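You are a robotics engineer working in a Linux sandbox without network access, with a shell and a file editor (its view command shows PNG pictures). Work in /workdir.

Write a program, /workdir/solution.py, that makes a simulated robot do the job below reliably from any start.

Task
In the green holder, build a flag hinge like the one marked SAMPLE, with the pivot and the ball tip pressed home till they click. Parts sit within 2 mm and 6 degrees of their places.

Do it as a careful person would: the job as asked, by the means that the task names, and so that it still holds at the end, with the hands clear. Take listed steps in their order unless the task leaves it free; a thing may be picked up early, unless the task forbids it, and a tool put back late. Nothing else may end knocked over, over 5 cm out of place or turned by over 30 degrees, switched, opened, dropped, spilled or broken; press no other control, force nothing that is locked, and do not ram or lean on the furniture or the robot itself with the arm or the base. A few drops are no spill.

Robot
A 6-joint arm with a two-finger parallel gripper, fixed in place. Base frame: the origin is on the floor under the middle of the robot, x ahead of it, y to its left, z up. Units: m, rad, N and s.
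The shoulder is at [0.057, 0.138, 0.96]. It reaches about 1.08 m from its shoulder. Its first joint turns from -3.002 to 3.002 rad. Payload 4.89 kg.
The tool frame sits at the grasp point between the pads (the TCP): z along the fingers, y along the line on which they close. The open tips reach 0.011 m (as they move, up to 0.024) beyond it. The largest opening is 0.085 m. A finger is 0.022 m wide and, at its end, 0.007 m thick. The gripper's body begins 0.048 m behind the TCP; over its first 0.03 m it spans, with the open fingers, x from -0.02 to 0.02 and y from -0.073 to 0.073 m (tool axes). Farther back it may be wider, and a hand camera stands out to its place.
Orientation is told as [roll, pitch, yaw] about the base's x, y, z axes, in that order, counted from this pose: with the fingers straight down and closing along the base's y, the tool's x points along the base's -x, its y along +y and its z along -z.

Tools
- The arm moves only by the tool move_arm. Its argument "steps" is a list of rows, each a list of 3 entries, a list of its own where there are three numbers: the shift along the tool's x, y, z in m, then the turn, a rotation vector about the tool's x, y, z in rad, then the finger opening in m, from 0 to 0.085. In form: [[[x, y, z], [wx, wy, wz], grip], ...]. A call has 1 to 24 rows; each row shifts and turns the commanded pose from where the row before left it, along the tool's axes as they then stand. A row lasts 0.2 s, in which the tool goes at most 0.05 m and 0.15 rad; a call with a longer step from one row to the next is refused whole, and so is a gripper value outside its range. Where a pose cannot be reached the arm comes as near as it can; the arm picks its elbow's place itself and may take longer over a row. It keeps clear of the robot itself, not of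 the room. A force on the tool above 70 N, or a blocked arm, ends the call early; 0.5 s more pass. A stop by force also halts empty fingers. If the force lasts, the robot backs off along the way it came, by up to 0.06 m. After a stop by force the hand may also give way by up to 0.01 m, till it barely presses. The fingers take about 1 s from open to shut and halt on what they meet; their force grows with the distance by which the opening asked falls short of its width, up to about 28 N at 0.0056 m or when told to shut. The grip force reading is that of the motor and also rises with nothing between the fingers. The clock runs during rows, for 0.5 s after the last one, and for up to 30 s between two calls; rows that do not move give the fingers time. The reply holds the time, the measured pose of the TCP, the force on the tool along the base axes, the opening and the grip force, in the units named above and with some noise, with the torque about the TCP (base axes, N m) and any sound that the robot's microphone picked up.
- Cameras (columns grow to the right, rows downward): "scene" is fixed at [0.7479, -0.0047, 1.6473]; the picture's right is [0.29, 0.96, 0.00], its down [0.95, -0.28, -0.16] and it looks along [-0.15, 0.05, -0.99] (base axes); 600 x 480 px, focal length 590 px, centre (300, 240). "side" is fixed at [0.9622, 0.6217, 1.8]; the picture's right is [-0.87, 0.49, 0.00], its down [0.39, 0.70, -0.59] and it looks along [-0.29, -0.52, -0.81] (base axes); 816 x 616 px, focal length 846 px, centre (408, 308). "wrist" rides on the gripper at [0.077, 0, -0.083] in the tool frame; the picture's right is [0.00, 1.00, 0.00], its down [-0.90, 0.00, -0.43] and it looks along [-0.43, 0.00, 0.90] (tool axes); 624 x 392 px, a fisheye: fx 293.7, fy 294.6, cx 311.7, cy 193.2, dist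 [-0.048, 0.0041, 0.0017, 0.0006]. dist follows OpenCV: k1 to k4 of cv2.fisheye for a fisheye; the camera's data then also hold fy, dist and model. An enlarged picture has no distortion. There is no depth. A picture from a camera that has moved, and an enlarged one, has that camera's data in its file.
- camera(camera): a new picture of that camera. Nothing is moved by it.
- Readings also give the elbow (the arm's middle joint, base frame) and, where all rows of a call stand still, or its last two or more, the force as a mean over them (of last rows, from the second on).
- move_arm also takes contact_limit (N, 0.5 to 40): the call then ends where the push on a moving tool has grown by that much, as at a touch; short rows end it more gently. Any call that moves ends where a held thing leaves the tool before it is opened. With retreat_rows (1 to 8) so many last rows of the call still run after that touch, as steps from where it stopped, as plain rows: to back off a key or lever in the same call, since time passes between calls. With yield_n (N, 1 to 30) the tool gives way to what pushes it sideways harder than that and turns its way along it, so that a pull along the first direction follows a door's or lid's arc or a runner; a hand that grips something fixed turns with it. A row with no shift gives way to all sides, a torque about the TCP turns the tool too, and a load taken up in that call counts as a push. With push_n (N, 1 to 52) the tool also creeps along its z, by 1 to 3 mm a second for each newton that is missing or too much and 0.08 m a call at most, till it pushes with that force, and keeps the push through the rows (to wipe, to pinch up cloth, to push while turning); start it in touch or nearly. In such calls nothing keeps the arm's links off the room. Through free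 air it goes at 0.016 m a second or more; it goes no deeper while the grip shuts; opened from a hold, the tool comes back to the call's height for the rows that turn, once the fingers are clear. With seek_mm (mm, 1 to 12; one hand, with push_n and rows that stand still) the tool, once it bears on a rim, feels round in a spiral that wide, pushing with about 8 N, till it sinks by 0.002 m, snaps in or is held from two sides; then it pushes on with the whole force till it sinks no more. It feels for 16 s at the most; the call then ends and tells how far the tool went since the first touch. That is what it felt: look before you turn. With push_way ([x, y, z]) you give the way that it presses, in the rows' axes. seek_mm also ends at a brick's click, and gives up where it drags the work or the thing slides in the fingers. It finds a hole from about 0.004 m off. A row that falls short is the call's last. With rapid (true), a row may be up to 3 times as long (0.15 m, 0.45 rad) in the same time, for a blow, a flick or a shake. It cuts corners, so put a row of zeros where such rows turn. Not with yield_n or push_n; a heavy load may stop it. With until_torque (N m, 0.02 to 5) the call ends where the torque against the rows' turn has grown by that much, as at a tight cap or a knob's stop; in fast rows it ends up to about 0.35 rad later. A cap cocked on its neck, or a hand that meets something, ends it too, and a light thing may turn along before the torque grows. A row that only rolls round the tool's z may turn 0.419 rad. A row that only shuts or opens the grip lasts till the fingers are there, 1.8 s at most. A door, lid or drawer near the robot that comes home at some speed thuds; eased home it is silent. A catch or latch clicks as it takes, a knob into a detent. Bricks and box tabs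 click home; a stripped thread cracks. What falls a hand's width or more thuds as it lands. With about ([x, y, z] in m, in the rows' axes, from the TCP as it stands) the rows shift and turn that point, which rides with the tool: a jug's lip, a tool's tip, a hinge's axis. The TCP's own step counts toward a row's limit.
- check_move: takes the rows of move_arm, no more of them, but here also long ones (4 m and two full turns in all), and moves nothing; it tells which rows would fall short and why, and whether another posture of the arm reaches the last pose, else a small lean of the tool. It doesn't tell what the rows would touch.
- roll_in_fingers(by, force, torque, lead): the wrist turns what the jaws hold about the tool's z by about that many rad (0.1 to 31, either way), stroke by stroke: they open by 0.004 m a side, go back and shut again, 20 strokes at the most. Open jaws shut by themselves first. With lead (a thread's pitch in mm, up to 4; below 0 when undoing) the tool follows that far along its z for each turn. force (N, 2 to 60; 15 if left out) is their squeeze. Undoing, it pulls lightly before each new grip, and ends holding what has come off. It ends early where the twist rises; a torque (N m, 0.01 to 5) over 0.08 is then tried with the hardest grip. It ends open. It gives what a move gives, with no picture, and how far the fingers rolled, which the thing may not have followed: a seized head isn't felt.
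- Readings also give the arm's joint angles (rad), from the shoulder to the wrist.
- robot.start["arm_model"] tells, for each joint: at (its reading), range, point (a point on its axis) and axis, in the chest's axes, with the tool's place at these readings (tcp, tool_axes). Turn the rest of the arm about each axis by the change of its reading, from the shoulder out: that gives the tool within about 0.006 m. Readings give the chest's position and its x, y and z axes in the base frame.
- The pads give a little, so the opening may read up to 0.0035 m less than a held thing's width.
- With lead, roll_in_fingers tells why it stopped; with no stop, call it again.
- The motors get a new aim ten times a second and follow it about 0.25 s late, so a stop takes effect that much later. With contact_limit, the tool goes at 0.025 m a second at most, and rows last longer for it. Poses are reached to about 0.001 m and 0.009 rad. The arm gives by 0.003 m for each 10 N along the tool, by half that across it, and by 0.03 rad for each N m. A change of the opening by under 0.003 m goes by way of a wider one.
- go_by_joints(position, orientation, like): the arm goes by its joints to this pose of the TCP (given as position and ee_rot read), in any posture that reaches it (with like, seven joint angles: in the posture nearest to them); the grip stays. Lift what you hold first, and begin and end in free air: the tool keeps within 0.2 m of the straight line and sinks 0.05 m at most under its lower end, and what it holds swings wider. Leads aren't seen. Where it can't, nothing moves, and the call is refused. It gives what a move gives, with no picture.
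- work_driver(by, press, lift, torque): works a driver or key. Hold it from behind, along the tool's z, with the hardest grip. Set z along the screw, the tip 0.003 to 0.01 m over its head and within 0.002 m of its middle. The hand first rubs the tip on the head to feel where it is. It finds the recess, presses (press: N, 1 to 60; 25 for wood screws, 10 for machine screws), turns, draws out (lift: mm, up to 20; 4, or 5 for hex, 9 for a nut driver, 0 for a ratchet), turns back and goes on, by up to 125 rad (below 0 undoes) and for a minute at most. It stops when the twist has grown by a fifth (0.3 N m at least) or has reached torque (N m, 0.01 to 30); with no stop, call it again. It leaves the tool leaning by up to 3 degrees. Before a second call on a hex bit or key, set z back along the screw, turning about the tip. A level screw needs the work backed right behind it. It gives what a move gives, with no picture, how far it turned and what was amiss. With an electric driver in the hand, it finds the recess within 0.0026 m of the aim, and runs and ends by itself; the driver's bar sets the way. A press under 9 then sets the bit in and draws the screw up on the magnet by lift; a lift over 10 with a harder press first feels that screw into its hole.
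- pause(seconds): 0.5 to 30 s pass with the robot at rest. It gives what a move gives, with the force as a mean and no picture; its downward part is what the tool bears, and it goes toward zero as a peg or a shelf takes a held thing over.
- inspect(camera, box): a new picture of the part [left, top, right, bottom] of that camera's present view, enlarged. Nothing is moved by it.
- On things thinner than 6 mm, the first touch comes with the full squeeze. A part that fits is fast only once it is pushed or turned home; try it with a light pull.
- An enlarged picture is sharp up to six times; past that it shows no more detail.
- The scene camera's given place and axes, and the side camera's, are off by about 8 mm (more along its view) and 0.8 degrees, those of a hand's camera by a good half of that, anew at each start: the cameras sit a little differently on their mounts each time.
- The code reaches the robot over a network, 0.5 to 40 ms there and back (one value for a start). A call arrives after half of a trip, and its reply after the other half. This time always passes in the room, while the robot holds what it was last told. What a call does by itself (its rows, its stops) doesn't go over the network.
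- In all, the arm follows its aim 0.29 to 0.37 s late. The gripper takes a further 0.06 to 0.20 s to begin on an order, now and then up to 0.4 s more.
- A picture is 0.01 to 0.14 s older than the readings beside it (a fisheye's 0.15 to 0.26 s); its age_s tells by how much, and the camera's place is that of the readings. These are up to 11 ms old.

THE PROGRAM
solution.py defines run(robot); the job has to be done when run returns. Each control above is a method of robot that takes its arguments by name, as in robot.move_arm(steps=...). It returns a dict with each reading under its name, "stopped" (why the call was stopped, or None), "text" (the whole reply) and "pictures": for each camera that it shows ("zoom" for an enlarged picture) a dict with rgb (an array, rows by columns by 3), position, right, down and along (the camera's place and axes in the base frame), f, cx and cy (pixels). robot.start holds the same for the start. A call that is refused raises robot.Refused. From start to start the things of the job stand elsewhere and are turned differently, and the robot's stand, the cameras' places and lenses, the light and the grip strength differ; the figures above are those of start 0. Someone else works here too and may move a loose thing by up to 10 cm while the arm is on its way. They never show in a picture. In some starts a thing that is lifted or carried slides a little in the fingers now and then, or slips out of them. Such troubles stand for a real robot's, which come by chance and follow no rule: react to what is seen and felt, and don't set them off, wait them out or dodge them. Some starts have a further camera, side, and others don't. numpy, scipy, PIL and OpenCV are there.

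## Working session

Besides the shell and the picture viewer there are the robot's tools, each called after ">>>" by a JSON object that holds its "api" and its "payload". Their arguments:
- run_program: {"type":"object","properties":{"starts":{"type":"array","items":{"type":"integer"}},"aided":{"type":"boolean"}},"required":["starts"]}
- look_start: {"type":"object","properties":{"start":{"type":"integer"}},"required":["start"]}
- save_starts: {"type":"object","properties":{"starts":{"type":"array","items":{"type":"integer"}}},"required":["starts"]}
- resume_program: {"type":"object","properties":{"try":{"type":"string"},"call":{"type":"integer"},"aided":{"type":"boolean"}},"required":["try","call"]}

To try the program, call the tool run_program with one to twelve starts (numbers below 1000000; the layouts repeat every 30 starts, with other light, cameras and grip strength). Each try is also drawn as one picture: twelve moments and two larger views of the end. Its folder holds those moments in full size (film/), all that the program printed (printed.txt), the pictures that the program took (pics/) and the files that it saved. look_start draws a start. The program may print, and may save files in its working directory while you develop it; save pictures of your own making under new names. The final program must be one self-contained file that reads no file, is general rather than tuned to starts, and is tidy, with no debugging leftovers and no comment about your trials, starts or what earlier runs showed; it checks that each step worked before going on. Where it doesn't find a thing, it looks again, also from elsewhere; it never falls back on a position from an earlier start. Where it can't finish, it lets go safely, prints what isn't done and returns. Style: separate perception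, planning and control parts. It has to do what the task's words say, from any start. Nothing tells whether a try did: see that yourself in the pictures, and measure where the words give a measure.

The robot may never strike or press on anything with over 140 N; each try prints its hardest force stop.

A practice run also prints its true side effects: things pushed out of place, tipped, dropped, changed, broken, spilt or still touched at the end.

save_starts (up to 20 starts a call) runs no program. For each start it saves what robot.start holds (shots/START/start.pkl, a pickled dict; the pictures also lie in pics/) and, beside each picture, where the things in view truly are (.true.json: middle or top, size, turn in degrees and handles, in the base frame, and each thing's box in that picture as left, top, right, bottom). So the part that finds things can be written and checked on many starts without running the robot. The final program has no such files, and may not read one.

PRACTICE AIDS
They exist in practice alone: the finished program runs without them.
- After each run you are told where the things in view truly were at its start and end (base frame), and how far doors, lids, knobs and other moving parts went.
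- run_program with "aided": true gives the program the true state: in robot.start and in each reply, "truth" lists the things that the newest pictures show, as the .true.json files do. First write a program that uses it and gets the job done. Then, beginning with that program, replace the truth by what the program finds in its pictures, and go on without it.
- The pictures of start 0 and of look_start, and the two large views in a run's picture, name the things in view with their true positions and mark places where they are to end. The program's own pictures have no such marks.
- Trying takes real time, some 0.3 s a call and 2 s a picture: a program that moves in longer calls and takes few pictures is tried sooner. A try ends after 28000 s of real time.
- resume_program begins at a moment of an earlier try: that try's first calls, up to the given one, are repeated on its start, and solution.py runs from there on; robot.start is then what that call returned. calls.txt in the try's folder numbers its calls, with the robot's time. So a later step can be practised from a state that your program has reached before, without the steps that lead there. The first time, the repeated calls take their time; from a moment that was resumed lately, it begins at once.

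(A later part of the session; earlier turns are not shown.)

```bash
cd /workdir; cat dev/s04_plan.py dev/s05_arm.py
```

```text
# ======================================================================================
# Planning: what the arm reaches, what the hand keeps clear of, grasps and paths
# ======================================================================================

SHOULDER = np.array([0.06, 0.0, 0.96])
UPPER_ARM, FOREARM, SIDE_STEP, WRIST_LINK, TOOL_LENGTH = 0.425, 0.392, 0.134, 0.1, 0.242
JOINT_RADIUS = 0.068    # of a ball round each of the wrist's joints
ROLL_LIMIT = 2.95
FINGERS_DOWN = np.diag([-1.0, 1.0, -1.0])


class Posture:
    """The arm, elbow up, with its TCP at a point and its fingers along a direction."""

    def __init__(self, point, direction):
        self.point, self.direction = point, direction
        wrist = point - TOOL_LENGTH * direction - SHOULDER
        swing = heading(wrist) - np.arcsin(SIDE_STEP / max(np.hypot(*wrist[:2]), SIDE_STEP))
        out, side = level(swing), level(swing + np.pi / 2)
        self.link = unit(np.cross(direction, side))
        forearm_end = wrist - WRIST_LINK * self.link - SIDE_STEP * side
        span = np.linalg.norm(forearm_end)
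        self.slack = UPPER_ARM + FOREARM - span
        self.joints = SHOULDER + np.array([wrist, wrist - WRIST_LINK * self.link, forearm_end])
        bend = np.arccos(np.clip((span ** 2 + FOREARM ** 2 - UPPER_ARM ** 2) / (2 * span * FOREARM), -1, 1))
        forearm_pitch = np.arctan2(forearm_end @ out, forearm_end[2]) + bend
        wrist_bend = forearm_pitch - np.arctan2(-self.link[2], self.link @ out)
        self.reachable = (self.slack > 0.008 and span > 0.3 and -1.0 < wrist_bend < 3.3
                          and abs(direction @ side) < 0.95)

    def roll_of(self, tool):
        """The last joint's angle for a tool pose."""
        return float(np.arctan2(np.cross(-self.link, tool[:3, 0]) @ self.direction, -self.link @ tool[:3, 0]))

    def tool_at(self, roll):
        return pose(frame(self.direction, -self.link) @ turn(roll * EZ), self.point)


def posture(tool):
    return Posture(tool[:3, 3], tool[:3, 2])


def roll(tool):
    return posture(tool).roll_of(tool)


def reachable(tool):
    return posture(tool).reachable and abs(roll(tool)) < ROLL_LIMIT


def aimed(point, yaw, lean=0.0):
    """The tool at a point, fingers down, turned by yaw and then leant about its closing line."""
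    return pose(turn(yaw * EZ) @ FINGERS_DOWN @ turn(lean * EY), point)


def sweep(start, end, stride=0.04, swing=0.13):
    """Poses on a straight way from start to end that keeps the last joint within its range."""
    rolls = roll(start), roll(end)
    angle = abs(rolls[1] - rolls[0]) + angle_between(start[:3, 2], end[:3, 2])
    count = max(1, int(np.ceil(max(gap(start, end)[0] / stride, angle / swing))))
    while True:
        poses = [start]
        for share in np.arange(1, count + 1) / count:
            direction, point = ((1 - share) * start[:3, 2:] + share * end[:3, 2:]).T
            poses.append(Posture(point, unit(direction)).tool_at(np.dot(rolls, [1 - share, share])))
        if count > 200 or max(gap(a, b)[1] for a, b in itertools.pairwise(poses)) <= swing:
            return poses[1:]
        count += 1 + count // 5


class Room:
    """The bench top and the things on it, as far as they are in the way."""

    def __init__(self, height, bodies):
        self.height = height
        self.points = np.concatenate([np.zeros((0, 3)), *(body.skin() for body in bodies)])

    def clearance(self, body, above=-np.inf):
        """How far a body is from the things, counting only their parts above a height."""
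        near = np.linalg.norm(self.points - body.middle, axis=1) < body.radius + 0.03
        near &= self.points[:, 2] > above
        return float(body.distance(self.points[near]).min(initial=0.03))

    def admits(self, tool, opening, margin, held=None):
        """Whether the arm reaches the pose with the hand, the wrist and what is held all clear."""
        if not reachable(tool):
            return False
        joints = posture(tool).joints
        if joints[:, 2].min() < self.height + JOINT_RADIUS + 0.02:
            return False
        if np.linalg.norm(self.points[:, None] - joints, axis=2).min(initial=1) < JOINT_RADIUS + 0.01:
            return False
        bodies = [hand(tool, opening)] + ([held.within(tool)] if held else [])
        return all(body.skin()[:, 2].min() > self.height + margin and self.clearance(body) > margin
                   for body in bodies)


def lowest(tool, opening, held):
    """The height of the lowest point of the hand and of what it holds."""
    bodies = [hand(tool, opening)] + ([held.within(tool)] if held else [])
    return min(body.skin()[:, 2].min() for body in bodies)


def plan_way(room, start, end, opening, held=None):
    """Legs (lists of poses) from start to end: up, across above the things, and down."""
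    def raised(tool, level_):
        rise = room.height + level_ - lowest(tool, opening, held)
        while rise > 0 and not reachable(shifted(tool, rise * EZ)):
            rise -= 0.01
        return shifted(tool, max(rise, 0) * EZ)

    def drawn_in(tool, level_):
        point = raised(tool, level_)[:3, 3] * [1, 1, 0]
        high = shifted(tool, max(room.height + level_ - lowest(tool, opening, held), 0) * EZ)
        for _ in range(12):
            if not reachable(high):
                high = shifted(high, -0.02 * unit(point))
        return high

    short_hop = gap(start, end)[0] < 0.12
    for margin, level_ in itertools.product((0.015, 0.004), ([0] if short_hop else []) + [0.13, 0.2, 0.27]):
        corners = [start, raised(start, level_), drawn_in(start, level_),
                   drawn_in(end, level_), raised(end, level_), end]
        legs = [sweep(a, b) for a, b in itertools.pairwise(corners) if max(gap(a, b)) > 1e-4]
        fine = [p for a, b in itertools.pairwise(corners) for p in sweep(a, b, 0.015)]
        if all(room.admits(p, opening, min(margin, 0.3 * min(gap(p, start)[0], gap(p, end)[0])), held)
               for p in fine if gap(p, start)[0] > 0.01):
            return legs
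    raise Trouble("no free way for the arm")


def viewpoint(target, yaw, lean, distance, aside=0.0):
    """The tool pose from which the camera sees a target above the fingers, aside of the middle."""
    tool = aimed(target, yaw, lean)
    return shifted(tool, -tool[:3, :3] @ carry(NOMINAL_MOUNT, distance * unit([aside, -0.08, 1])))


def plan_view(room, target, yaw, distance, lean=0.0, aside=0.0, floor=0.0):
    """A free viewpoint as near to the wished one as can be, with the hand floor above the bench."""
    options = itertools.product((0, -0.15, 0.15, -0.3, 0.3, -0.45, 0.45), (0, 0.4, -0.4, 0.8, -0.8), (0, 0.04, 0.08))
    for more_lean, more_yaw, farther in sorted(options, key=lambda o: 2 * abs(o[0]) + abs(o[1]) + 8 * o[2]):
        tool = viewpoint(target, yaw + more_yaw, lean + more_lean, distance + farther, aside)
        if (posture(tool).slack > 0.025 and lowest(tool, WIDEST, None) > room.height + floor
                and room.admits(tool, WIDEST, 0.015)):
            return tool
    raise Trouble("no free place to look from")


# For each part: its width between the pads, and how far above its lower end the finger tips come, mm.
PINCH = {SHORT: (20, 22), LONG: (20, 20), PIVOT: (10, 66), WASHER: (19.4, -5), RACE: (20, -3.5), TIP: (20, 1.2)}


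class Grasp:
    """The tool's pose in a part's frame, the part's width there, and what it costs to use."""

    def __init__(self, tool, width, cost):
        self.tool, self.width, self.cost = tool, width, cost
        self.opening = width + 12 * MM


def pinches(part, floor):
    """Grasps across an upright part's axis that keep the finger tips above the height floor."""
    width, depth = np.array(PINCH[part.shape]) * MM
    depth = max(depth, floor - part.at[2])
    if part.shape in WINGS:
        yaws = [(side + off, 0.5 * abs(off)) for side in (0, np.pi) for off in (0, -0.25, 0.25, -0.45, 0.45)]
    else:
        yaws = [(yaw, 0.0) for yaw in np.arange(24) * np.pi / 12]
    for (yaw, cost), lean in itertools.product(yaws, (0, -0.15, 0.15, -0.3, 0.3, -0.45, 0.45)):
        low_side = -np.sign(lean) * PAD * MM
        rotation = aimed((0, 0, 0), yaw, lean)[:3, :3]
        aside = min(abs(lean), 0.5) * low_side
        rise = abs(np.sin(lean)) * abs(low_side - aside)
        tool = pose(rotation, (depth + rise) * EZ - rotation @ [aside, 0, finger_reach(width)])
        yield Grasp(tool, width, cost + 2 * abs(lean))


def ease(room, tool, opening, rise, above):
    """The cost of coming down to a tool pose from rise above it; infinite if that cannot be."""
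    way = [shifted(tool, share * rise * EZ) for share in (0, 0.3, 0.6, 1)]
    if not all(room.admits(p, opening, 0.5 * MM) for p in way):
        return np.inf
    clearance = min(room.clearance(hand(p, opening), above) for p in way)
    return (1.2 * max(0, 1 - clearance / (7 * MM)) + 0.6 * max(0, 1 - posture(way[-1]).slack / 0.04)
            + 0.3 * max(0, abs(roll(tool)) - 2.4))


def lift_height(part):
    """How far a part is lifted straight up before it is carried off."""
    return 0.05 if part.shape is PIVOT else 0.035


def plan_placing(room, held, opening, targets, near):
    """The cheapest (cost, tool pose) that sets the held part down at one of the targets.

    A part that sticks out less than the fingers do is let go that much above its target.
    """
    best = np.inf, None
    tools = [(0.08 * abs(roll(tool) - roll(near)) + cost, tool, target) for cost, target in targets
             for tool in [target @ inverse(held.pose)] if reachable(tool)]
    for cost, tool, target in sorted(tools, key=lambda option: option[0]):
        if cost >= best[0]:
            break
        if held.shape in RINGS:
            tool = shifted(tool, max(0, target[2, 3] + 1.2 * MM - lowest(tool, opening, None)) * EZ)
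        rise = 0.085 if held.shape in (*RINGS, LONG) else 0.06
        cost += ease(room, tool, opening, rise, np.inf)
        best = min(best, (cost, tool), key=lambda option: option[0])
    return best


def plan_grasp(room, part, grasps, targets, start):
    """The cheapest grasp with which the part can be both picked up and set down at a target."""
    best = np.inf, None
    options = [(grasp.cost + 0.08 * abs(roll(tool) - roll(start)), grasp, tool) for grasp in grasps
               for tool in [part.pose @ grasp.tool] if reachable(tool)]
    for cost, grasp, tool in sorted(options, key=lambda option: option[0]):
        if cost >= best[0]:
            break
        cost += ease(room, tool, grasp.opening, 0.06, part.skin()[:, 2].min() + MM)
        if cost < best[0]:
            cost += plan_placing(room, Body(part.shape, inverse(grasp.tool)), grasp.opening, targets, tool)[0]
            best = min(best, (cost, grasp), key=lambda option: option[0])
    return best[1]


def seats(holder, shape, height):
    """The poses, each with a cost, that a part may take in the hinge."""
    yaws = {SHORT: [0], LONG: [np.pi]}.get(shape, np.arange(24) * np.pi / 12)
    return [(0.0, holder.pose @ pose(turn(yaw * EZ), height * MM * EZ)) for yaw in yaws]

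# ======================================================================================
# Control: the arm and the gripper
# ======================================================================================

class Arm:
    """Moves the tool by poses in the base frame, and keeps the newest readings."""

    def __init__(self, robot):
        self.robot = robot
        self._read(robot.start)
        self.order = min(self.opening, WIDEST)      # the opening that the fingers are told

    def _read(self, reply):
        rotation = Rotation.from_euler("xyz", reply["ee_rot"]).as_matrix() @ FINGERS_DOWN
        self.tool = pose(rotation, reply["position"])
        self.opening = reply["gripper_width"]
        self.force = np.array(reply.get("mean force", reply["force"]))
        self.stopped = reply["stopped"]
        self.text = reply["text"]

    def follow(self, poses, rest=0, **options):
        """Runs through the poses, a row each, then stands for some rows. False if stopped."""
        poses = [self.tool, *poses]
        poses += poses[-1:] * rest
        steps = [inverse(a) @ b for a, b in itertools.pairwise(poses)]
        rows = [[s[:3, 3].tolist(), turn_vector(s[:3, :3]).tolist(), self.order] for s in steps]
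        for first in range(0, len(rows), 24):
            self._read(self.robot.move_arm(steps=rows[first:first + 24], **options))
            if self.stopped:
                return False
        return True

    def travel(self, legs):
        """Runs through legs in free air, with a row of rest at each corner."""
        if not self.follow([p for leg in legs for p in leg + leg[-1:]], rest=2):
            raise Trouble(f"stopped on the way: {self.stopped}")

    def settle(self, goal):
        """Takes out what is left between the tool and a goal close by."""
        for _ in range(3):
            distance, angle = gap(self.tool, goal)
            if distance < 0.35 * MM and angle < 0.005:
                break
            self.travel([sweep(self.tool, goal)])

    def feel(self, goal, limit, stride=0.01):
        """Moves straight to the goal; returns False if a touch of limit newtons ended the move."""
        return self.follow(sweep(self.tool, goal, stride), contact_limit=limit)

    def grip(self, opening):
        self.order = float(np.clip(opening, 0, WIDEST))
        self.follow([], rest=4)
```

```bash
cd /workdir; cat dev/s06_job.py dev/x_dev.py dev/lib.py dev/v.py
```

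```text
# ======================================================================================
# The job
# ======================================================================================

USUAL_BENCH = 0.75      # where the search for the bench top begins


class Job:
    """Keeps track of what stands where, and builds the hinge part by part."""

    def __init__(self, robot):
        self.arm = Arm(robot)
        self.eyes = Eyes(robot, self.arm)
        self.height = USUAL_BENCH
        self.holder = None
        self.fixtures = []      # the holder, the sample and what stands behind it
        self.loose = []         # boards, and parts that are not built in yet
        self.built = []         # the hinge so far, from the bottom up
        self.held = None        # the part in the hand, in the tool frame

    def things(self, without=None):
        return [body for body in (*self.fixtures, *self.loose, *self.built) if body is not without]

    def room(self, without=None):
        return Room(self.height, self.things(without))

    def go(self, tool):
        self.arm.travel(plan_way(self.room(), self.arm.tool, tool, self.arm.opening, self.held))

    # ---- finding things ----

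    def overview(self, bearing):
        self.go(aimed(0.76 * level(bearing) + (self.height + 0.38) * EZ, bearing))
        return self.eyes.look(0.83 * level(bearing) + self.height * EZ, 0.225)

    def find_holder(self):
        """Sweeps the bench from above until the holder and the sample are found."""
        views = []
        for bearing in (0, -0.25, 0.25, 0.5, -0.5, 0.75, -0.75, 1.0, -1.0, 1.25, -1.25):
            views.append(self.overview(bearing))
            layers = Layers(views[-3:], 0.85 * level(bearing) + self.height * EZ, 0.35)
            holder = best_of(views, layers.guesses(HOLDER, 3), [], 0.4)
            if holder and len(views) > 1:
                return holder
        raise Trouble("the green holder was not found")

    def calibrate(self, holder):
        """Measures the holder and the camera's mount from several sides."""
        out, room = heading(holder.at), Room(self.height, [])
        views, holders = [], []
        for yaw, lean, aside in ((0, -0.3, 0), (0, 0.3, 0.25), (1.3, 0, -0.3), (2.4, -0.2, 0.2),
                                 (-1.3, 0, 0.3), (-2.4, -0.2, -0.2)):
            self.go(plan_view(room, holder.middle, out + yaw, 0.3, lean, aside, floor=0.18))
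            view = self.eyes.look(holder.middle, 0.07)
            guess = best_shift([view], holder, lattice((0.02, 0.02, 0.008), 1.3 * MM, view.eye[:3, :3]))
            seen = fit([view], guess, Doubt(0.01, 0.03))
            if seen.quality > 0.45:
                views.append(view)
                holders.append(seen)
        if len(views) < 4:
            raise Trouble("the holder could not be measured")
        self.holder = calibrate(views, holders, self.eyes.mount)
        self.height = self.holder.at[2] - HOLDER_FLOOR * MM
        self.fixtures = [self.holder]

    def wanted(self):
        """The shapes that should be lying about, in the order in which they are best looked for."""
        parts = [shape for shape, _ in HINGE[len(self.built):]]
        order = (PIVOT, RACE, WASHER, LONG, SHORT, TIP)
        return [PARTS_BOARD, PEG_BOARD, *sorted(parts, key=order.index)]

    def take_stock(self):
        """Looks over the bench and finds the boards and the loose parts anew."""
        out = heading(self.holder.at)
        bearings = out + np.array([-0.56, -0.33, -0.11, 0.11, 0.33])
        if heading(self.arm.tool[:3, 3]) > out:
            bearings = bearings[::-1]
        views = [self.overview(bearing) for bearing in bearings]
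        spread = np.abs(self.holder.pose[:2, :2]) @ [0.55, 0.28]
        layers = Layers(views, np.array([*(self.holder.at - 0.06 * level(out))[:2], self.height]), spread)
        if len(self.fixtures) == 1:
            sample = best_of(views, layers.guesses(SAMPLE, 6), self.fixtures, 0.4)
            self.fixtures += [sample] if sample else []
        self.loose = []
        for shape in self.wanted():
            boards = [body for body in self.loose if body.shape is PARTS_BOARD]
            usual = places_on(boards[0], shape) if boards else []
            found = (best_of(views, usual, self.things(), 0.4)
                     or best_of(views, layers.guesses(shape, 8), self.things(), 0.42))
            self.loose += [found] if found else []

    # ---- picking up ----

    def measure(self, views, part):
        """The part as the views show it close to where it is thought to be."""
        others = self.things(without=part)
        guess = best_shift(views[:1], part, lattice((5 * MM, 5 * MM, 2 * MM), MM), others)
        seen = fit(views, guess, Doubt((5 * MM, 5 * MM, 2 * MM), 0.05), others)
        if seen.quality < 0.45:
            raise Trouble(f"the {part.shape.name} is not where it was")
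        return seen

    def pick_up(self, part, targets):
        grasp = plan_grasp(self.room(part), part, pinches(part, self.height + 0.7 * MM), targets, self.arm.tool)
        if grasp is None:
            raise Trouble(f"no way to take hold of the {part.shape.name}")
        views = []
        self.arm.order = grasp.opening + 0.02
        for clear in (0.07, 0.012):
            tool = part.pose @ grasp.tool
            above = shifted(tool, (part.skin()[:, 2].max() + clear - lowest(tool, grasp.opening, None)) * EZ)
            while not reachable(above):
                above = shifted(above, -0.01 * EZ)
            self.go(above)
            views.append(self.eyes.look(part.middle, part.radius + 0.008))
            seen = self.measure(views, part)
            part.pose = seen.pose
        self.arm.order = grasp.opening
        tool = part.pose @ grasp.tool
        above = shifted(tool, (above[2, 3] - tool[2, 3]) * EZ)
        self.arm.travel([sweep(self.arm.tool, above)])
        self.arm.settle(above)
        if not self.arm.feel(tool, 6):
            raise Trouble(f"the fingers met something beside the {part.shape.name}")
        self.arm.grip(0)
        if not -4 * MM < self.arm.opening - grasp.width < 2.5 * MM:
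            raise Trouble(f"the fingers missed the {part.shape.name}")
        self.loose.remove(part)
        self.held = part.within(inverse(self.arm.tool))
        self.arm.travel([sweep(self.arm.tool, shifted(self.arm.tool, lift_height(part) * EZ), 0.01)])

    # ---- building in ----

    def measure_held(self, view):
        """Finds where the part now sits between the pads."""
        guess = self.held.within(view.tool)
        axes = view.tool[:3, :3]
        pads = carry(inverse(self.held.pose), [0, 0, 0.012])
        seen = fit([view], best_shift([view], guess, lattice((2 * MM, MM, 8 * MM), MM, axes)),
                   Doubt((0.7 * MM, 0.5 * MM, 4 * MM), (0.02, 0.05, 0.05), axes, pads), guess=guess)
        if seen.quality < 0.4:
            raise Trouble(f"the {guess.shape.name} is not seen in the fingers")
        self.held = seen.within(inverse(view.tool))

    def build_in(self, shape, height):
        targets = seats(self.holder, shape, height)
        part = next(body for body in self.loose if body.shape is shape)
        self.pick_up(part, targets)
        opening = self.arm.opening + 0.01
        _, tool = plan_placing(self.room(), self.held, opening, targets, self.arm.tool)
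        if tool is None:
            raise Trouble(f"no way to set the {shape.name} in")
        target = min((t for _, t in targets), key=lambda t: gap(t, tool @ self.held.pose)[1])
        drop = (tool @ self.held.pose)[2, 3] - target[2, 3]
        entry = self.holder.at[2] + (HOLDER_WALL if shape is SHORT else KNUCKLE if shape is PIVOT else 116) * MM
        rise = entry - target[2, 3]
        self.go(shifted(tool, (rise + 0.022) * EZ))
        mouth = np.array([*target[:2, 3], entry])
        body = self.held.within(self.arm.tool)
        view = self.eyes.look((mouth + body.middle) / 2, body.radius + 0.02)
        self.measure_held(view)
        if self.built:
            guide = self.built[min(len(self.built), 2) - 1]
            seen = fit([view], guide, Doubt((MM, MM, MM), 0.01), [*self.things(guide), self.held.within(view.tool)])
            print("guide", show(seen), show(guide))
        tool = shifted(target, drop * EZ) @ inverse(self.held.pose)
        above = shifted(tool, (rise - drop + 0.004) * EZ)
        self.arm.travel([sweep(self.arm.tool, above)])
        self.arm.settle(above)
        self.eyes.look((mouth + body.middle) / 2, body.radius + 0.02)
        self.arm.feel(shifted(tool, -0.002 * EZ * (shape not in RINGS)), 6, 0.005)
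        print(shape.name, "short by", np.round((self.arm.tool[:3, 3] - tool[:3, 3]) * 1e3, 2))
        if shape in (PIVOT, TIP):
            self.arm.follow([], rest=10, push_n=35)
            print(shape.name, "short by", np.round((self.arm.tool[:3, 3] - tool[:3, 3]) * 1e3, 2))
        self.arm.grip(opening)
        self.held = None
        self.built.append(Body(shape, target))
        self.arm.travel([sweep(self.arm.tool, shifted(self.arm.tool, (max(rise, 0.04) + 0.03) * EZ))])
        view = self.eyes.look(self.built[-1].middle, self.built[-1].radius + 0.02)
        seen = fit([view], self.built[-1], Doubt(2 * MM, 0.03), self.things(self.built[-1]))
        print("placed", show(seen), np.round((seen.at - target[:3, 3]) * 1e3, 2))

    def do(self):
        self.arm.grip(WIDEST)
        self.calibrate(self.find_holder())
        self.take_stock()
        for shape, height in HINGE:
            self.build_in(shape, height)


def run(robot):
    job = Job(robot)
    try:
        job.do()
    except Trouble as trouble:
        print(trouble)


# ---- development logging (not part of the final file) ----
import time as _time, pickle as _pickle, re as _re
_print = print
_LOG = []
def print(*a):
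    _LOG.append(" ".join(map(str, a)))
    _print(*a) if not _QUIET else None
def note(*a): _LOG.append(" ".join(map(str, a)))
_QUIET = True
def show(b): return f"{b.shape.name} {np.round(b.at*1e3,1).tolist()} ax {np.round(b.pose[:3,2],3).tolist()} yaw {np.degrees(heading(b.pose[:3,0])):.1f} q {b.quality:.2f}"
_VIEWS = []; _FITS = []
class _Spy:
    def __init__(s, robot): s.r = robot; s.start = robot.start; s.Refused = robot.Refused; s.n = 0
    def __getattr__(s, name):
        f = getattr(s.r, name)
        def call(**kw):
            r = f(**kw); s.n += 1
            if name != "inspect":
                opts = {k: v for k, v in kw.items() if k != "steps"}
                extra = {k: v for k, v in r.items() if k not in ("text", "pictures", "stopped", "clock", "position", "ee_rot", "force", "torque", "gripper_width", "grip_force", "joint angles", "elbow", "chest position", "chest axes", "mean force", "truth", "joints allow a turn about the tool's z of")}
                note(f"   #{s.n} t{r.get('clock')} {name}[{len(kw.get('steps', []))}] {opts or ''} p{r.get('position')} F{r.get('mean force', r.get('force'))} w{r.get('gripper_width')} g{r.get('grip_force')} {r['stopped'] or ''} {extra or ''}")
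            else: note(f"   #{s.n} view {len(_VIEWS)}")
            return r
        return call
_look = Eyes.look
def _look2(s, *a):
    v = _look(s, *a); v.index = len(_VIEWS); _VIEWS.append(v); return v
Eyes.look = _look2
_fit = fit
def fit(views, start, doubt, others=(), **kw):
    b = _fit(views, start, doubt, others, **kw)
    if len(kw.get("reaches", [0])) and kw.get("reaches", [0])[0] < 4:
        note("      fit", [v.index for v in views], show(b), "moved", np.round((b.at - start.at) * 1e3, 1).tolist())
        _FITS.extend((v.index, b.shape.name, b.pose.copy(), v.outline(b, others)[1]) for v in views)
    return b
def _wrap(name):
    f = getattr(Job, name)
    def g(s, *a, **k):
        t = _time.process_time()
        note(">", name, *[x.name if isinstance(x, Shape) else show(x) for x in a if isinstance(x, (Shape, Body))])
        r = f(s, *a, **k)
        if name == "take_stock":
            for b in s.things(): note("      ", show(b))
        if name == "calibrate":
            e = inverse(NOMINAL_MOUNT) @ s.eyes.mount.pose; note("      mount", np.round(e[:3, 3] * 1e3, 2), np.round(np.degrees(turn_vector(e[:3, :3])), 2), show(s.holder))
        if name == "measure_held": note("      held", show(s.held))
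        if _time.process_time() - t > 3: note("<", name, f"{_time.process_time() - t:.0f}s")
        return r
    setattr(Job, name, g)
for _n in [n for n in vars(Job) if n not in ("things", "room", "go", "overview", "wanted", "measure", "do") and not n.startswith("_") and callable(getattr(Job, n))]: _wrap(_n)
_run = run
def run(robot):
    try:
        _run(_Spy(robot))
    finally:
        open("log.txt", "w").write("\n".join(_LOG) + "\n")
        _pickle.dump(dict(views=[dict(jpg=cv2.imencode(".png", v.rgb)[1], f=v.f, cx=v.centre[0] + .5, cy=v.centre[1] + .5, tool=v.tool, w=v.opening) for v in _VIEWS], fits=_FITS, mount=_VIEWS[0].mount.pose if _VIEWS else None), open("views.pkl", "wb"))
        _print(_LOG[-1][:200])
import glob,pickle,time,sys,json,re
for _f in sorted(glob.glob('/workdir/dev/s[0-9][0-9]_*.py')): exec(compile(open(_f).read(),_f,'exec'))
np.set_printoptions(suppress=True,linewidth=170,precision=3)
def draw(v,bodies,k=1,others=()):
    im=cv2.resize(v.rgb,None,fx=k,fy=k,interpolation=cv2.INTER_CUBIC)
    for b in bodies:
        for u in v.outline(b,others)[1]: cv2.circle(im,tuple(np.round(((u+.5)*k-.5)*16).astype(int).tolist()),14,(255,0,0),-1,cv2.LINE_AA,4)
    return im
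def sheet(ims,cols,name='/workdir/pics/a.png',scale=1):
    ims=list(ims)
    while len(ims)%cols: ims.append(ims[0]*0)
    M=np.vstack([np.hstack(ims[i:i+cols]) for i in range(0,len(ims),cols)]); cv2.imwrite(name,cv2.resize(M,None,fx=scale,fy=scale,interpolation=cv2.INTER_AREA)[...,::-1])
def show(b): return f"{b.shape.name} {np.round(b.at*1e3,2)} axis {np.round(b.pose[:3,2],3)} yaw {np.degrees(heading(b.pose[:3,0])):.1f} q {b.quality:.2f}"
def views_of(run):
    D=pickle.load(open(glob.glob('/workdir/runs/'+run)[0]+'/views.pkl','rb')); m=Mount(); m.pose=D['mount']
    class L(dict):
        def __missing__(s,i):
            z=D['views'][i]; s[i]=View(dict(z,rgb=cv2.imdecode(z['jpg'],1)),z['tool'],z['w'],m); return s[i]
    F={}
    for j,name,p,px in D['fits']: F[j,name]=p
    return L(),F
def crop(v,point,half,bodies=(),out=470,others=()):
    u=v.project(np.array(point)); h=half*v.scale(point); k=out/(2*h)
    im=cv2.warpAffine(v.rgb,np.array([[k,0,out/2-k*u[0]],[0,k,out/2-k*u[1]]]),(out,out),flags=cv2.INTER_CUBIC)
    for b in bodies:
        for p in v.outline(b,others)[1]: cv2.circle(im,tuple(np.round(((p-u)*k+out/2)*16).astype(int).tolist()),18,(255,0,0),-1,cv2.LINE_AA,4)
    return im
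# usage: v.py RUNDIR [view indices...]  -> pics/a.png with the fitted outlines
import sys,pickle,cv2,numpy as np,glob
d=glob.glob('/workdir/runs/'+sys.argv[1])[0]; D=pickle.load(open(d+'/views.pkl','rb'))
idx=[int(a) for a in sys.argv[2:]] or range(len(D['views'])); ims=[]
for i in idx:
    im=cv2.imdecode(D['views'][i]['jpg'],1)[...,::-1].copy(); last={}
    for j,name,p,px in D['fits']:
        if j==i: last[name]=px
    for k,px in enumerate(last.values()):
        for u in px: cv2.circle(im,tuple(np.round(u*16).astype(int).tolist()),16,[(0,0,255),(255,0,255),(0,255,255)][k%3],-1,cv2.LINE_AA,4)
    cv2.putText(im,str(i),(8,40),0,1.3,(0,255,0),3); ims.append(im)
c=min(len(ims),2 if len(ims)==4 else 3 if len(ims)<=9 else 4 if len(ims)<=16 else 6)
while len(ims)%c: ims.append(ims[0]*0)
M=np.vstack([np.hstack(ims[i:i+c]) for i in range(0,len(ims),c)]); s=min(1,1400/M.shape[1])
cv2.imwrite('/workdir/pics/a.png',cv2.resize(M,None,fx=s,fy=s,interpolation=cv2.INTER_AREA))
```

View /workdir/start0/pics/000_scene.png

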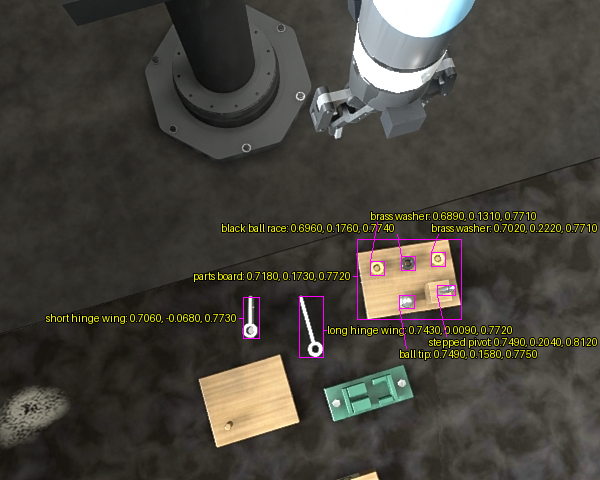

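```bash
cd /workdir; ls runs; ls runs/007*; cat runs/007*/log.txt | cut -c1-220 | sed -n 28,75p; cat dev/x_e2.py; cat dev/t2.py; head -30 pics/all.txt
```

```text
003_start0
004_start0
005_start0
006_start0
006_start1
006_start10
006_start11
006_start2
006_start3
006_start4
006_start5
006_start6
006_start7
006_start8
006_start9
007_start0
008_start0
009_start0
calls.txt
film
film.png
log.txt
pics
printed.txt
solution.py
views.pkl
< calibrate 5s
> take_stock
   #19 t41.6 move_arm[23]  p[0.6753, -0.3371, 1.1296] F[-0.43, -0.22, 0.1] w0.0855 g0.1  
   #20 view 8
   #21 t44.0 move_arm[8]  p[0.7417, -0.1761, 1.1292] F[0.18, 0.3, -0.07] w0.0855 g0.0  
   #22 view 9
   #23 t46.4 move_arm[8]  p[0.7603, -0.008, 1.1287] F[-0.14, 0.56, 0.19] w0.0855 g0.1  
   #24 view 10
   #25 t48.7 move_arm[8]  p[0.7441, 0.1573, 1.1284] F[0.28, 0.68, 0.02] w0.0855 g0.0  
   #26 view 11
   #27 t51.1 move_arm[8]  p[0.6925, 0.3147, 1.1305] F[-0.16, 0.16, -0.15] w0.0855 g0.0  
   #28 view 12
       holder [860.0, 84.6, 757.3] ax [-0.001, 0.001, 1.0] yaw -89.9 q 0.72
       sample [984.6, -39.7, 747.6] ax [-0.009, -0.006, 1.0] yaw -90.3 q 0.64
       parts board [717.7, 172.5, 749.4] ax [-0.0, 0.001, 1.0] yaw -97.8 q 0.87
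       peg board [819.9, -105.6, 749.9] ax [0.002, 0.0, 1.0] yaw -89.9 q 0.95
       pivot [748.9, 204.1, 760.0] ax [0.002, -0.004, 1.0] yaw -93.0 q 0.70
       ball race [695.6, 176.0, 770.0] ax [0.013, -0.034, 0.999] yaw -95.6 q 0.88
       washer [702.2, 221.2, 769.5] ax [-0.043, -0.019, 0.999] yaw -95.7 q 1.00
       washer [689.4, 130.2, 770.3] ax [0.006, -0.023, 1.0] yaw -90.0 q 0.99
       long wing [778.4, 8.1, 751.0] ax [-0.06, 0.001, 0.998] yaw 179.2 q 0.85
       short wing [724.6, -73.5, 750.7] ax [-0.007, 0.003, 1.0] yaw 164.1 q 0.76
< take_stock 21s
> build_in short wing
> pick_up short wing [724.6, -73.5, 750.7] ax [-0.007, 0.003, 1.0] yaw 164.1 q 0.76
   #29 t75.1 move_arm[15]  p[0.7216, -0.0733, 0.8905] F[-0.08, -0.54, -0.06] w0.0524 g0.1  
   #30 view 13
      fit [13] short wing [724.8, -73.2, 749.6] ax [-0.001, -0.0, 1.0] yaw 164.0 q 0.88 moved [-0.9, 0.3, 0.9]
   #31 t77.0 move_arm[5]  p[0.7255, -0.0721, 0.8309] F[0.25, 0.14, -0.39] w0.0524 g0.1  
   #32 view 14
      fit [13, 14] short wing [724.7, -73.2, 749.8] ax [-0.002, 0.0, 1.0] yaw 164.0 q 0.91 moved [-0.1, -0.0, 0.2]
   #33 t78.7 move_arm[4]  p[0.7243, -0.0729, 0.8298] F[-0.13, -0.37, 0.01] w0.0322 g0.1  
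   #34 t80.1 move_arm[4]  p[0.7241, -0.0738, 0.8308] F[-0.2, -0.17, 0.31] w0.0322 g0.2  
   #35 t81.6 move_arm[4]  p[0.7244, -0.0726, 0.8307] F[0.15, 0.15, -0.28] w0.0322 g0.1  
   #36 t83.0 move_arm[4]  p[0.725, -0.0736, 0.8305] F[-0.25, -0.11, -0.09] w0.0322 g0.0  
   #37 t85.0 move_arm[4] {'contact_limit': 6} p[0.724, -0.0733, 0.7958] F[0.1, -0.5, 0.0] w0.0322 g0.1  
   #38 t86.8 move_arm[4]  p[0.7241, -0.0732, 0.7959] F[-0.04, 0.36, 0.04] w0.02 g27.7  
   #39 t88.9 move_arm[7]  p[0.7239, -0.0732, 0.8302] F[-0.37, -0.1, -1.65] w0.02 g27.1  
   #40 t94.5 move_arm[24]  p[0.861, 0.0848, 0.8423] F[-0.8, 0.9, -0.7] w0.02 g28.1  
   #41 t95.7 move_arm[3]  p[0.861, 0.0847, 0.8424] F[-0.1, -0.05, -1.6] w0.02 g27.8  
   #42 view 15
> measure_held
      fit [15] short wing [861.0, 85.9, 795.6] ax [0.001, 0.001, 1.0] yaw -90.5 q 0.89 moved [0.0, 0.4, -0.7]
      held short wing [-0.9, 0.1, 46.8] ax [-0.006, -0.003, -1.0] yaw 0.2 q 0.89
   #43 t97.3 move_arm[4]  p[0.8596, 0.083, 0.8243] F[0.14, -0.06, -1.58] w0.02 g27.3  
   #44 t98.8 move_arm[4]  p[0.8609, 0.0825, 0.8236] F[0.06, -0.12, -1.55] w0.02 g27.1  
   #45 t100.2 move_arm[4]  p[0.8601, 0.084, 0.8242] F[-0.08, -0.15, -1.28] w0.02 g27.6  
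   #46 t101.6 move_arm[4]  p[0.8599, 0.0826, 0.824] F[-0.07, -0.02, -1.5] w0.02 g27.7  

def run(robot):
    arm = Arm(robot); arm.order = 0.0
    aim = arm.tool.copy(); q0=np.array(robot.start['joint angles'])
    def mv(n, d, rows=1, rest=2, **kw):
        nonlocal aim
        d = np.array(d) * MM
        r = robot.move_arm(steps=[[list(aim[:3,:3].T @ d / rows), [0,0,0], 0.0]] * rows + [[[0,0,0],[0,0,0],0.0]] * rest, **kw); arm._read(r)
        aim = shifted(aim, d)
        print(n, *np.round(d*1e3,1), "|", *np.round((arm.tool[:3,3]-aim[:3,3])*1e3,1), "|", *np.round(turn_vector(arm.tool[:3,:3]@aim[:3,:3].T)*1e3).astype(int))
    mv("up", [0,0,80], 2)
    for i in range(4): mv("dn", [0,0,-10])
    for i in range(4): mv("dn", [0,0,-2])
    for i in range(5): mv("y", [0,0.3,0])
    for i in range(3): mv("y", [0,-1,0])
    for i in range(4): mv("x", [0.3,0,0])
    for i in range(3): mv("x", [-1,0,0])
    for i in range(2): mv("ud", [0,0,10]); mv("ud", [0,0,-10])
    mv("rest", [0,0,0], rest=10)
    for i in range(3): mv("cl", [0,0,-5], contact_limit=6)
    mv("up", [0,0,60], 2)
    for i in range(3): mv("push", [0,0,0], push_n=5)
exec(open('/workdir/dev/lib.py').read())
def load(n):
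    S=pickle.load(open(sorted(glob.glob(f'/workdir/runs/*_start{n}/survey.pkl'))[-1],'rb')); m=Mount()
    return [View(z,pose(frame(z['along'],z['right'])@NOMINAL_MOUNT[:3,:3].T,z['p0']),z['w'],m) for z in S]
def truth(n):
    T={}
    for f in glob.glob(f'/workdir/shots/{n}/pics/*.true.json'):
        for t in json.load(open(f))['things']: T[t['name'],tuple(t['centre'])]=t
    return list(T.values())
if __name__=='__main__':
  for n in map(int,sys.argv[1:]):
    V=load(n)[1:7]; T=truth(n); t=time.time()
    Ly=Layers(V,np.array([.8,.05,.75]),np.array([.3,.5])); print(n,'layers',round(time.time()-t,2))
    for sh in (HOLDER,SAMPLE,PARTS_BOARD,PEG_BOARD,LONG,SHORT,TIP):
        t=time.time(); out=[]
        G=list(Ly.guesses(sh,4)); t1=time.time()-t
        for g in G:
            b=fit(V,g,Doubt(.005,.1),reaches=(4,3,2,1.5))
            d=min([np.linalg.norm(b.middle-x['centre']) for x in T if x['name'].split()[0]==sh.name.split()[0]]+[.999])
            out.append(f'{g.quality:.2f}/{b.quality:.2f}/{d*1e3:3.0f}')
        print(f'  {sh.name:12s}',*out,f'{t1:.1f} {time.time()-t:.1f}s',np.round(G[0].at*1e3))
0 [0.5417, 0.144, 1.0133] [0.002, 0.0, 0.0] ['scene', 'wrist', 'side'] [ 0.7479 -0.0047  1.6473] 589.8 (480, 600, 3) [-0.0002, -0.0002, 0.9602] 293.7
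     ball tip [0.749, 0.158, 0.775] [0.02, 0.02, 0.03] 85.0 0 [0.76, 0.79]
     black ball race [0.696, 0.176, 0.774] [0.02, 0.02, 0.008] -98.0 0 [0.77, 0.778]
     brass washer [0.689, 0.131, 0.771] [0.02, 0.02, 0.003] -98.0 0 [0.77, 0.773]
     brass washer [0.702, 0.222, 0.771] [0.02, 0.02, 0.003] -98.0 0 [0.77, 0.773]
     long hinge wing [0.743, 0.009, 0.772] [0.088, 0.02, 0.046] 179.0 3 [0.746, 0.797]
     parts board [0.718, 0.173, 0.772] [0.14, 0.1, 0.045] -98.0 0 [0.75, 0.795]
     short hinge wing [0.706, -0.068, 0.773] [0.058, 0.02, 0.046] 164.0 0 [0.75, 0.796]
     stepped pivot [0.749, 0.204, 0.812] [0.01, 0.01, 0.105] -98.0 0 [0.76, 0.865]
1 [0.4816, -0.0555, 1.0018] [0.0, 0.0, 0.0] ['scene', 'wrist', 'side'] [0.6052 0.0354 1.7444] 486.0 (480, 600, 3) [-0.0, 0.0, 0.9601] 293.7
     ball tip [0.796, 0.109, 0.775] [0.02, 0.02, 0.03] -123.0 0 [0.76, 0.79]
     black ball race [0.772, 0.161, 0.774] [0.02, 0.02, 0.008] -123.0 0 [0.77, 0.778]
     brass washer [0.747, 0.123, 0.771] [0.02, 0.02, 0.003] -123.0 0 [0.77, 0.773]
     brass washer [0.797, 0.2, 0.771] [0.02, 0.02, 0.003] -123.0 0 [0.77, 0.773]
     long hinge wing [0.924, -0.278, 0.772] [0.088, 0.02, 0.046] -166.0 3 [0.746, 0.797]
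     parts board [0.79, 0.149, 0.772] [0.14, 0.1, 0.045] -123.0 0 [0.75, 0.795]
     short hinge wing [0.866, -0.048, 0.778] [0.058, 0.02, 0.046] 12.0 10 [0.749, 0.806]
     stepped pivot [0.832, 0.164, 0.812] [0.01, 0.01, 0.105] -123.0 0 [0.76, 0.865]
2 [0.5385, 0.2242, 1.0435] [0.0, 0.0, 0.0] ['scene', 'wrist', 'side'] [0.9041 0.0821 1.6785] 563.9 (480, 600, 3) [-0.0001, -0.0, 0.9599] 293.7
     ball tip [0.747, 0.004, 0.775] [0.02, 0.02, 0.03] -126.0 0 [0.76, 0.79]
     black ball race [0.725, 0.057, 0.774] [0.02, 0.02, 0.008] -126.0 0 [0.77, 0.778]
     brass washer [0.698, 0.02, 0.771] [0.02, 0.02, 0.003] -126.0 0 [0.77, 0.773]
     brass washer [0.752, 0.095, 0.771] [0.02, 0.02, 0.003] -126.0 0 [0.77, 0.773]
     long hinge wing [0.783, -0.311, 0.772] [0.088, 0.02, 0.046] 45.0 3 [0.746, 0.797]
     parts board [0.742, 0.044, 0.772] [0.14, 0.1, 0.045] -126.0 0 [0.75, 0.795]
     short hinge wing [0.654, -0.136, 0.757] [0.058, 0.02, 0.046] 91.0 90 [0.742, 0.771]
     stepped pivot [0.785, 0.057, 0.812] [0.01, 0.01, 0.105] -126.0 0 [0.76, 0.865]
3 [0.2736, -0.3662, 1.0876] [0.0, 0.0, 0.0] ['scene', 'wrist', 'side'] [ 0.593  -0.0112  1.7519] 574.7 (480, 600, 3) [0.0, -0.0001, 0.9601] 293.7
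     ball tip [0.735, 0.023, 0.775] [0.02, 0.02, 0.03] 160.0 0 [0.76, 0.79]
     black ball race [0.691, 0.025, 0.774] [0.02, 0.02, 0.008] -95.0 0 [0.77, 0.778]
```

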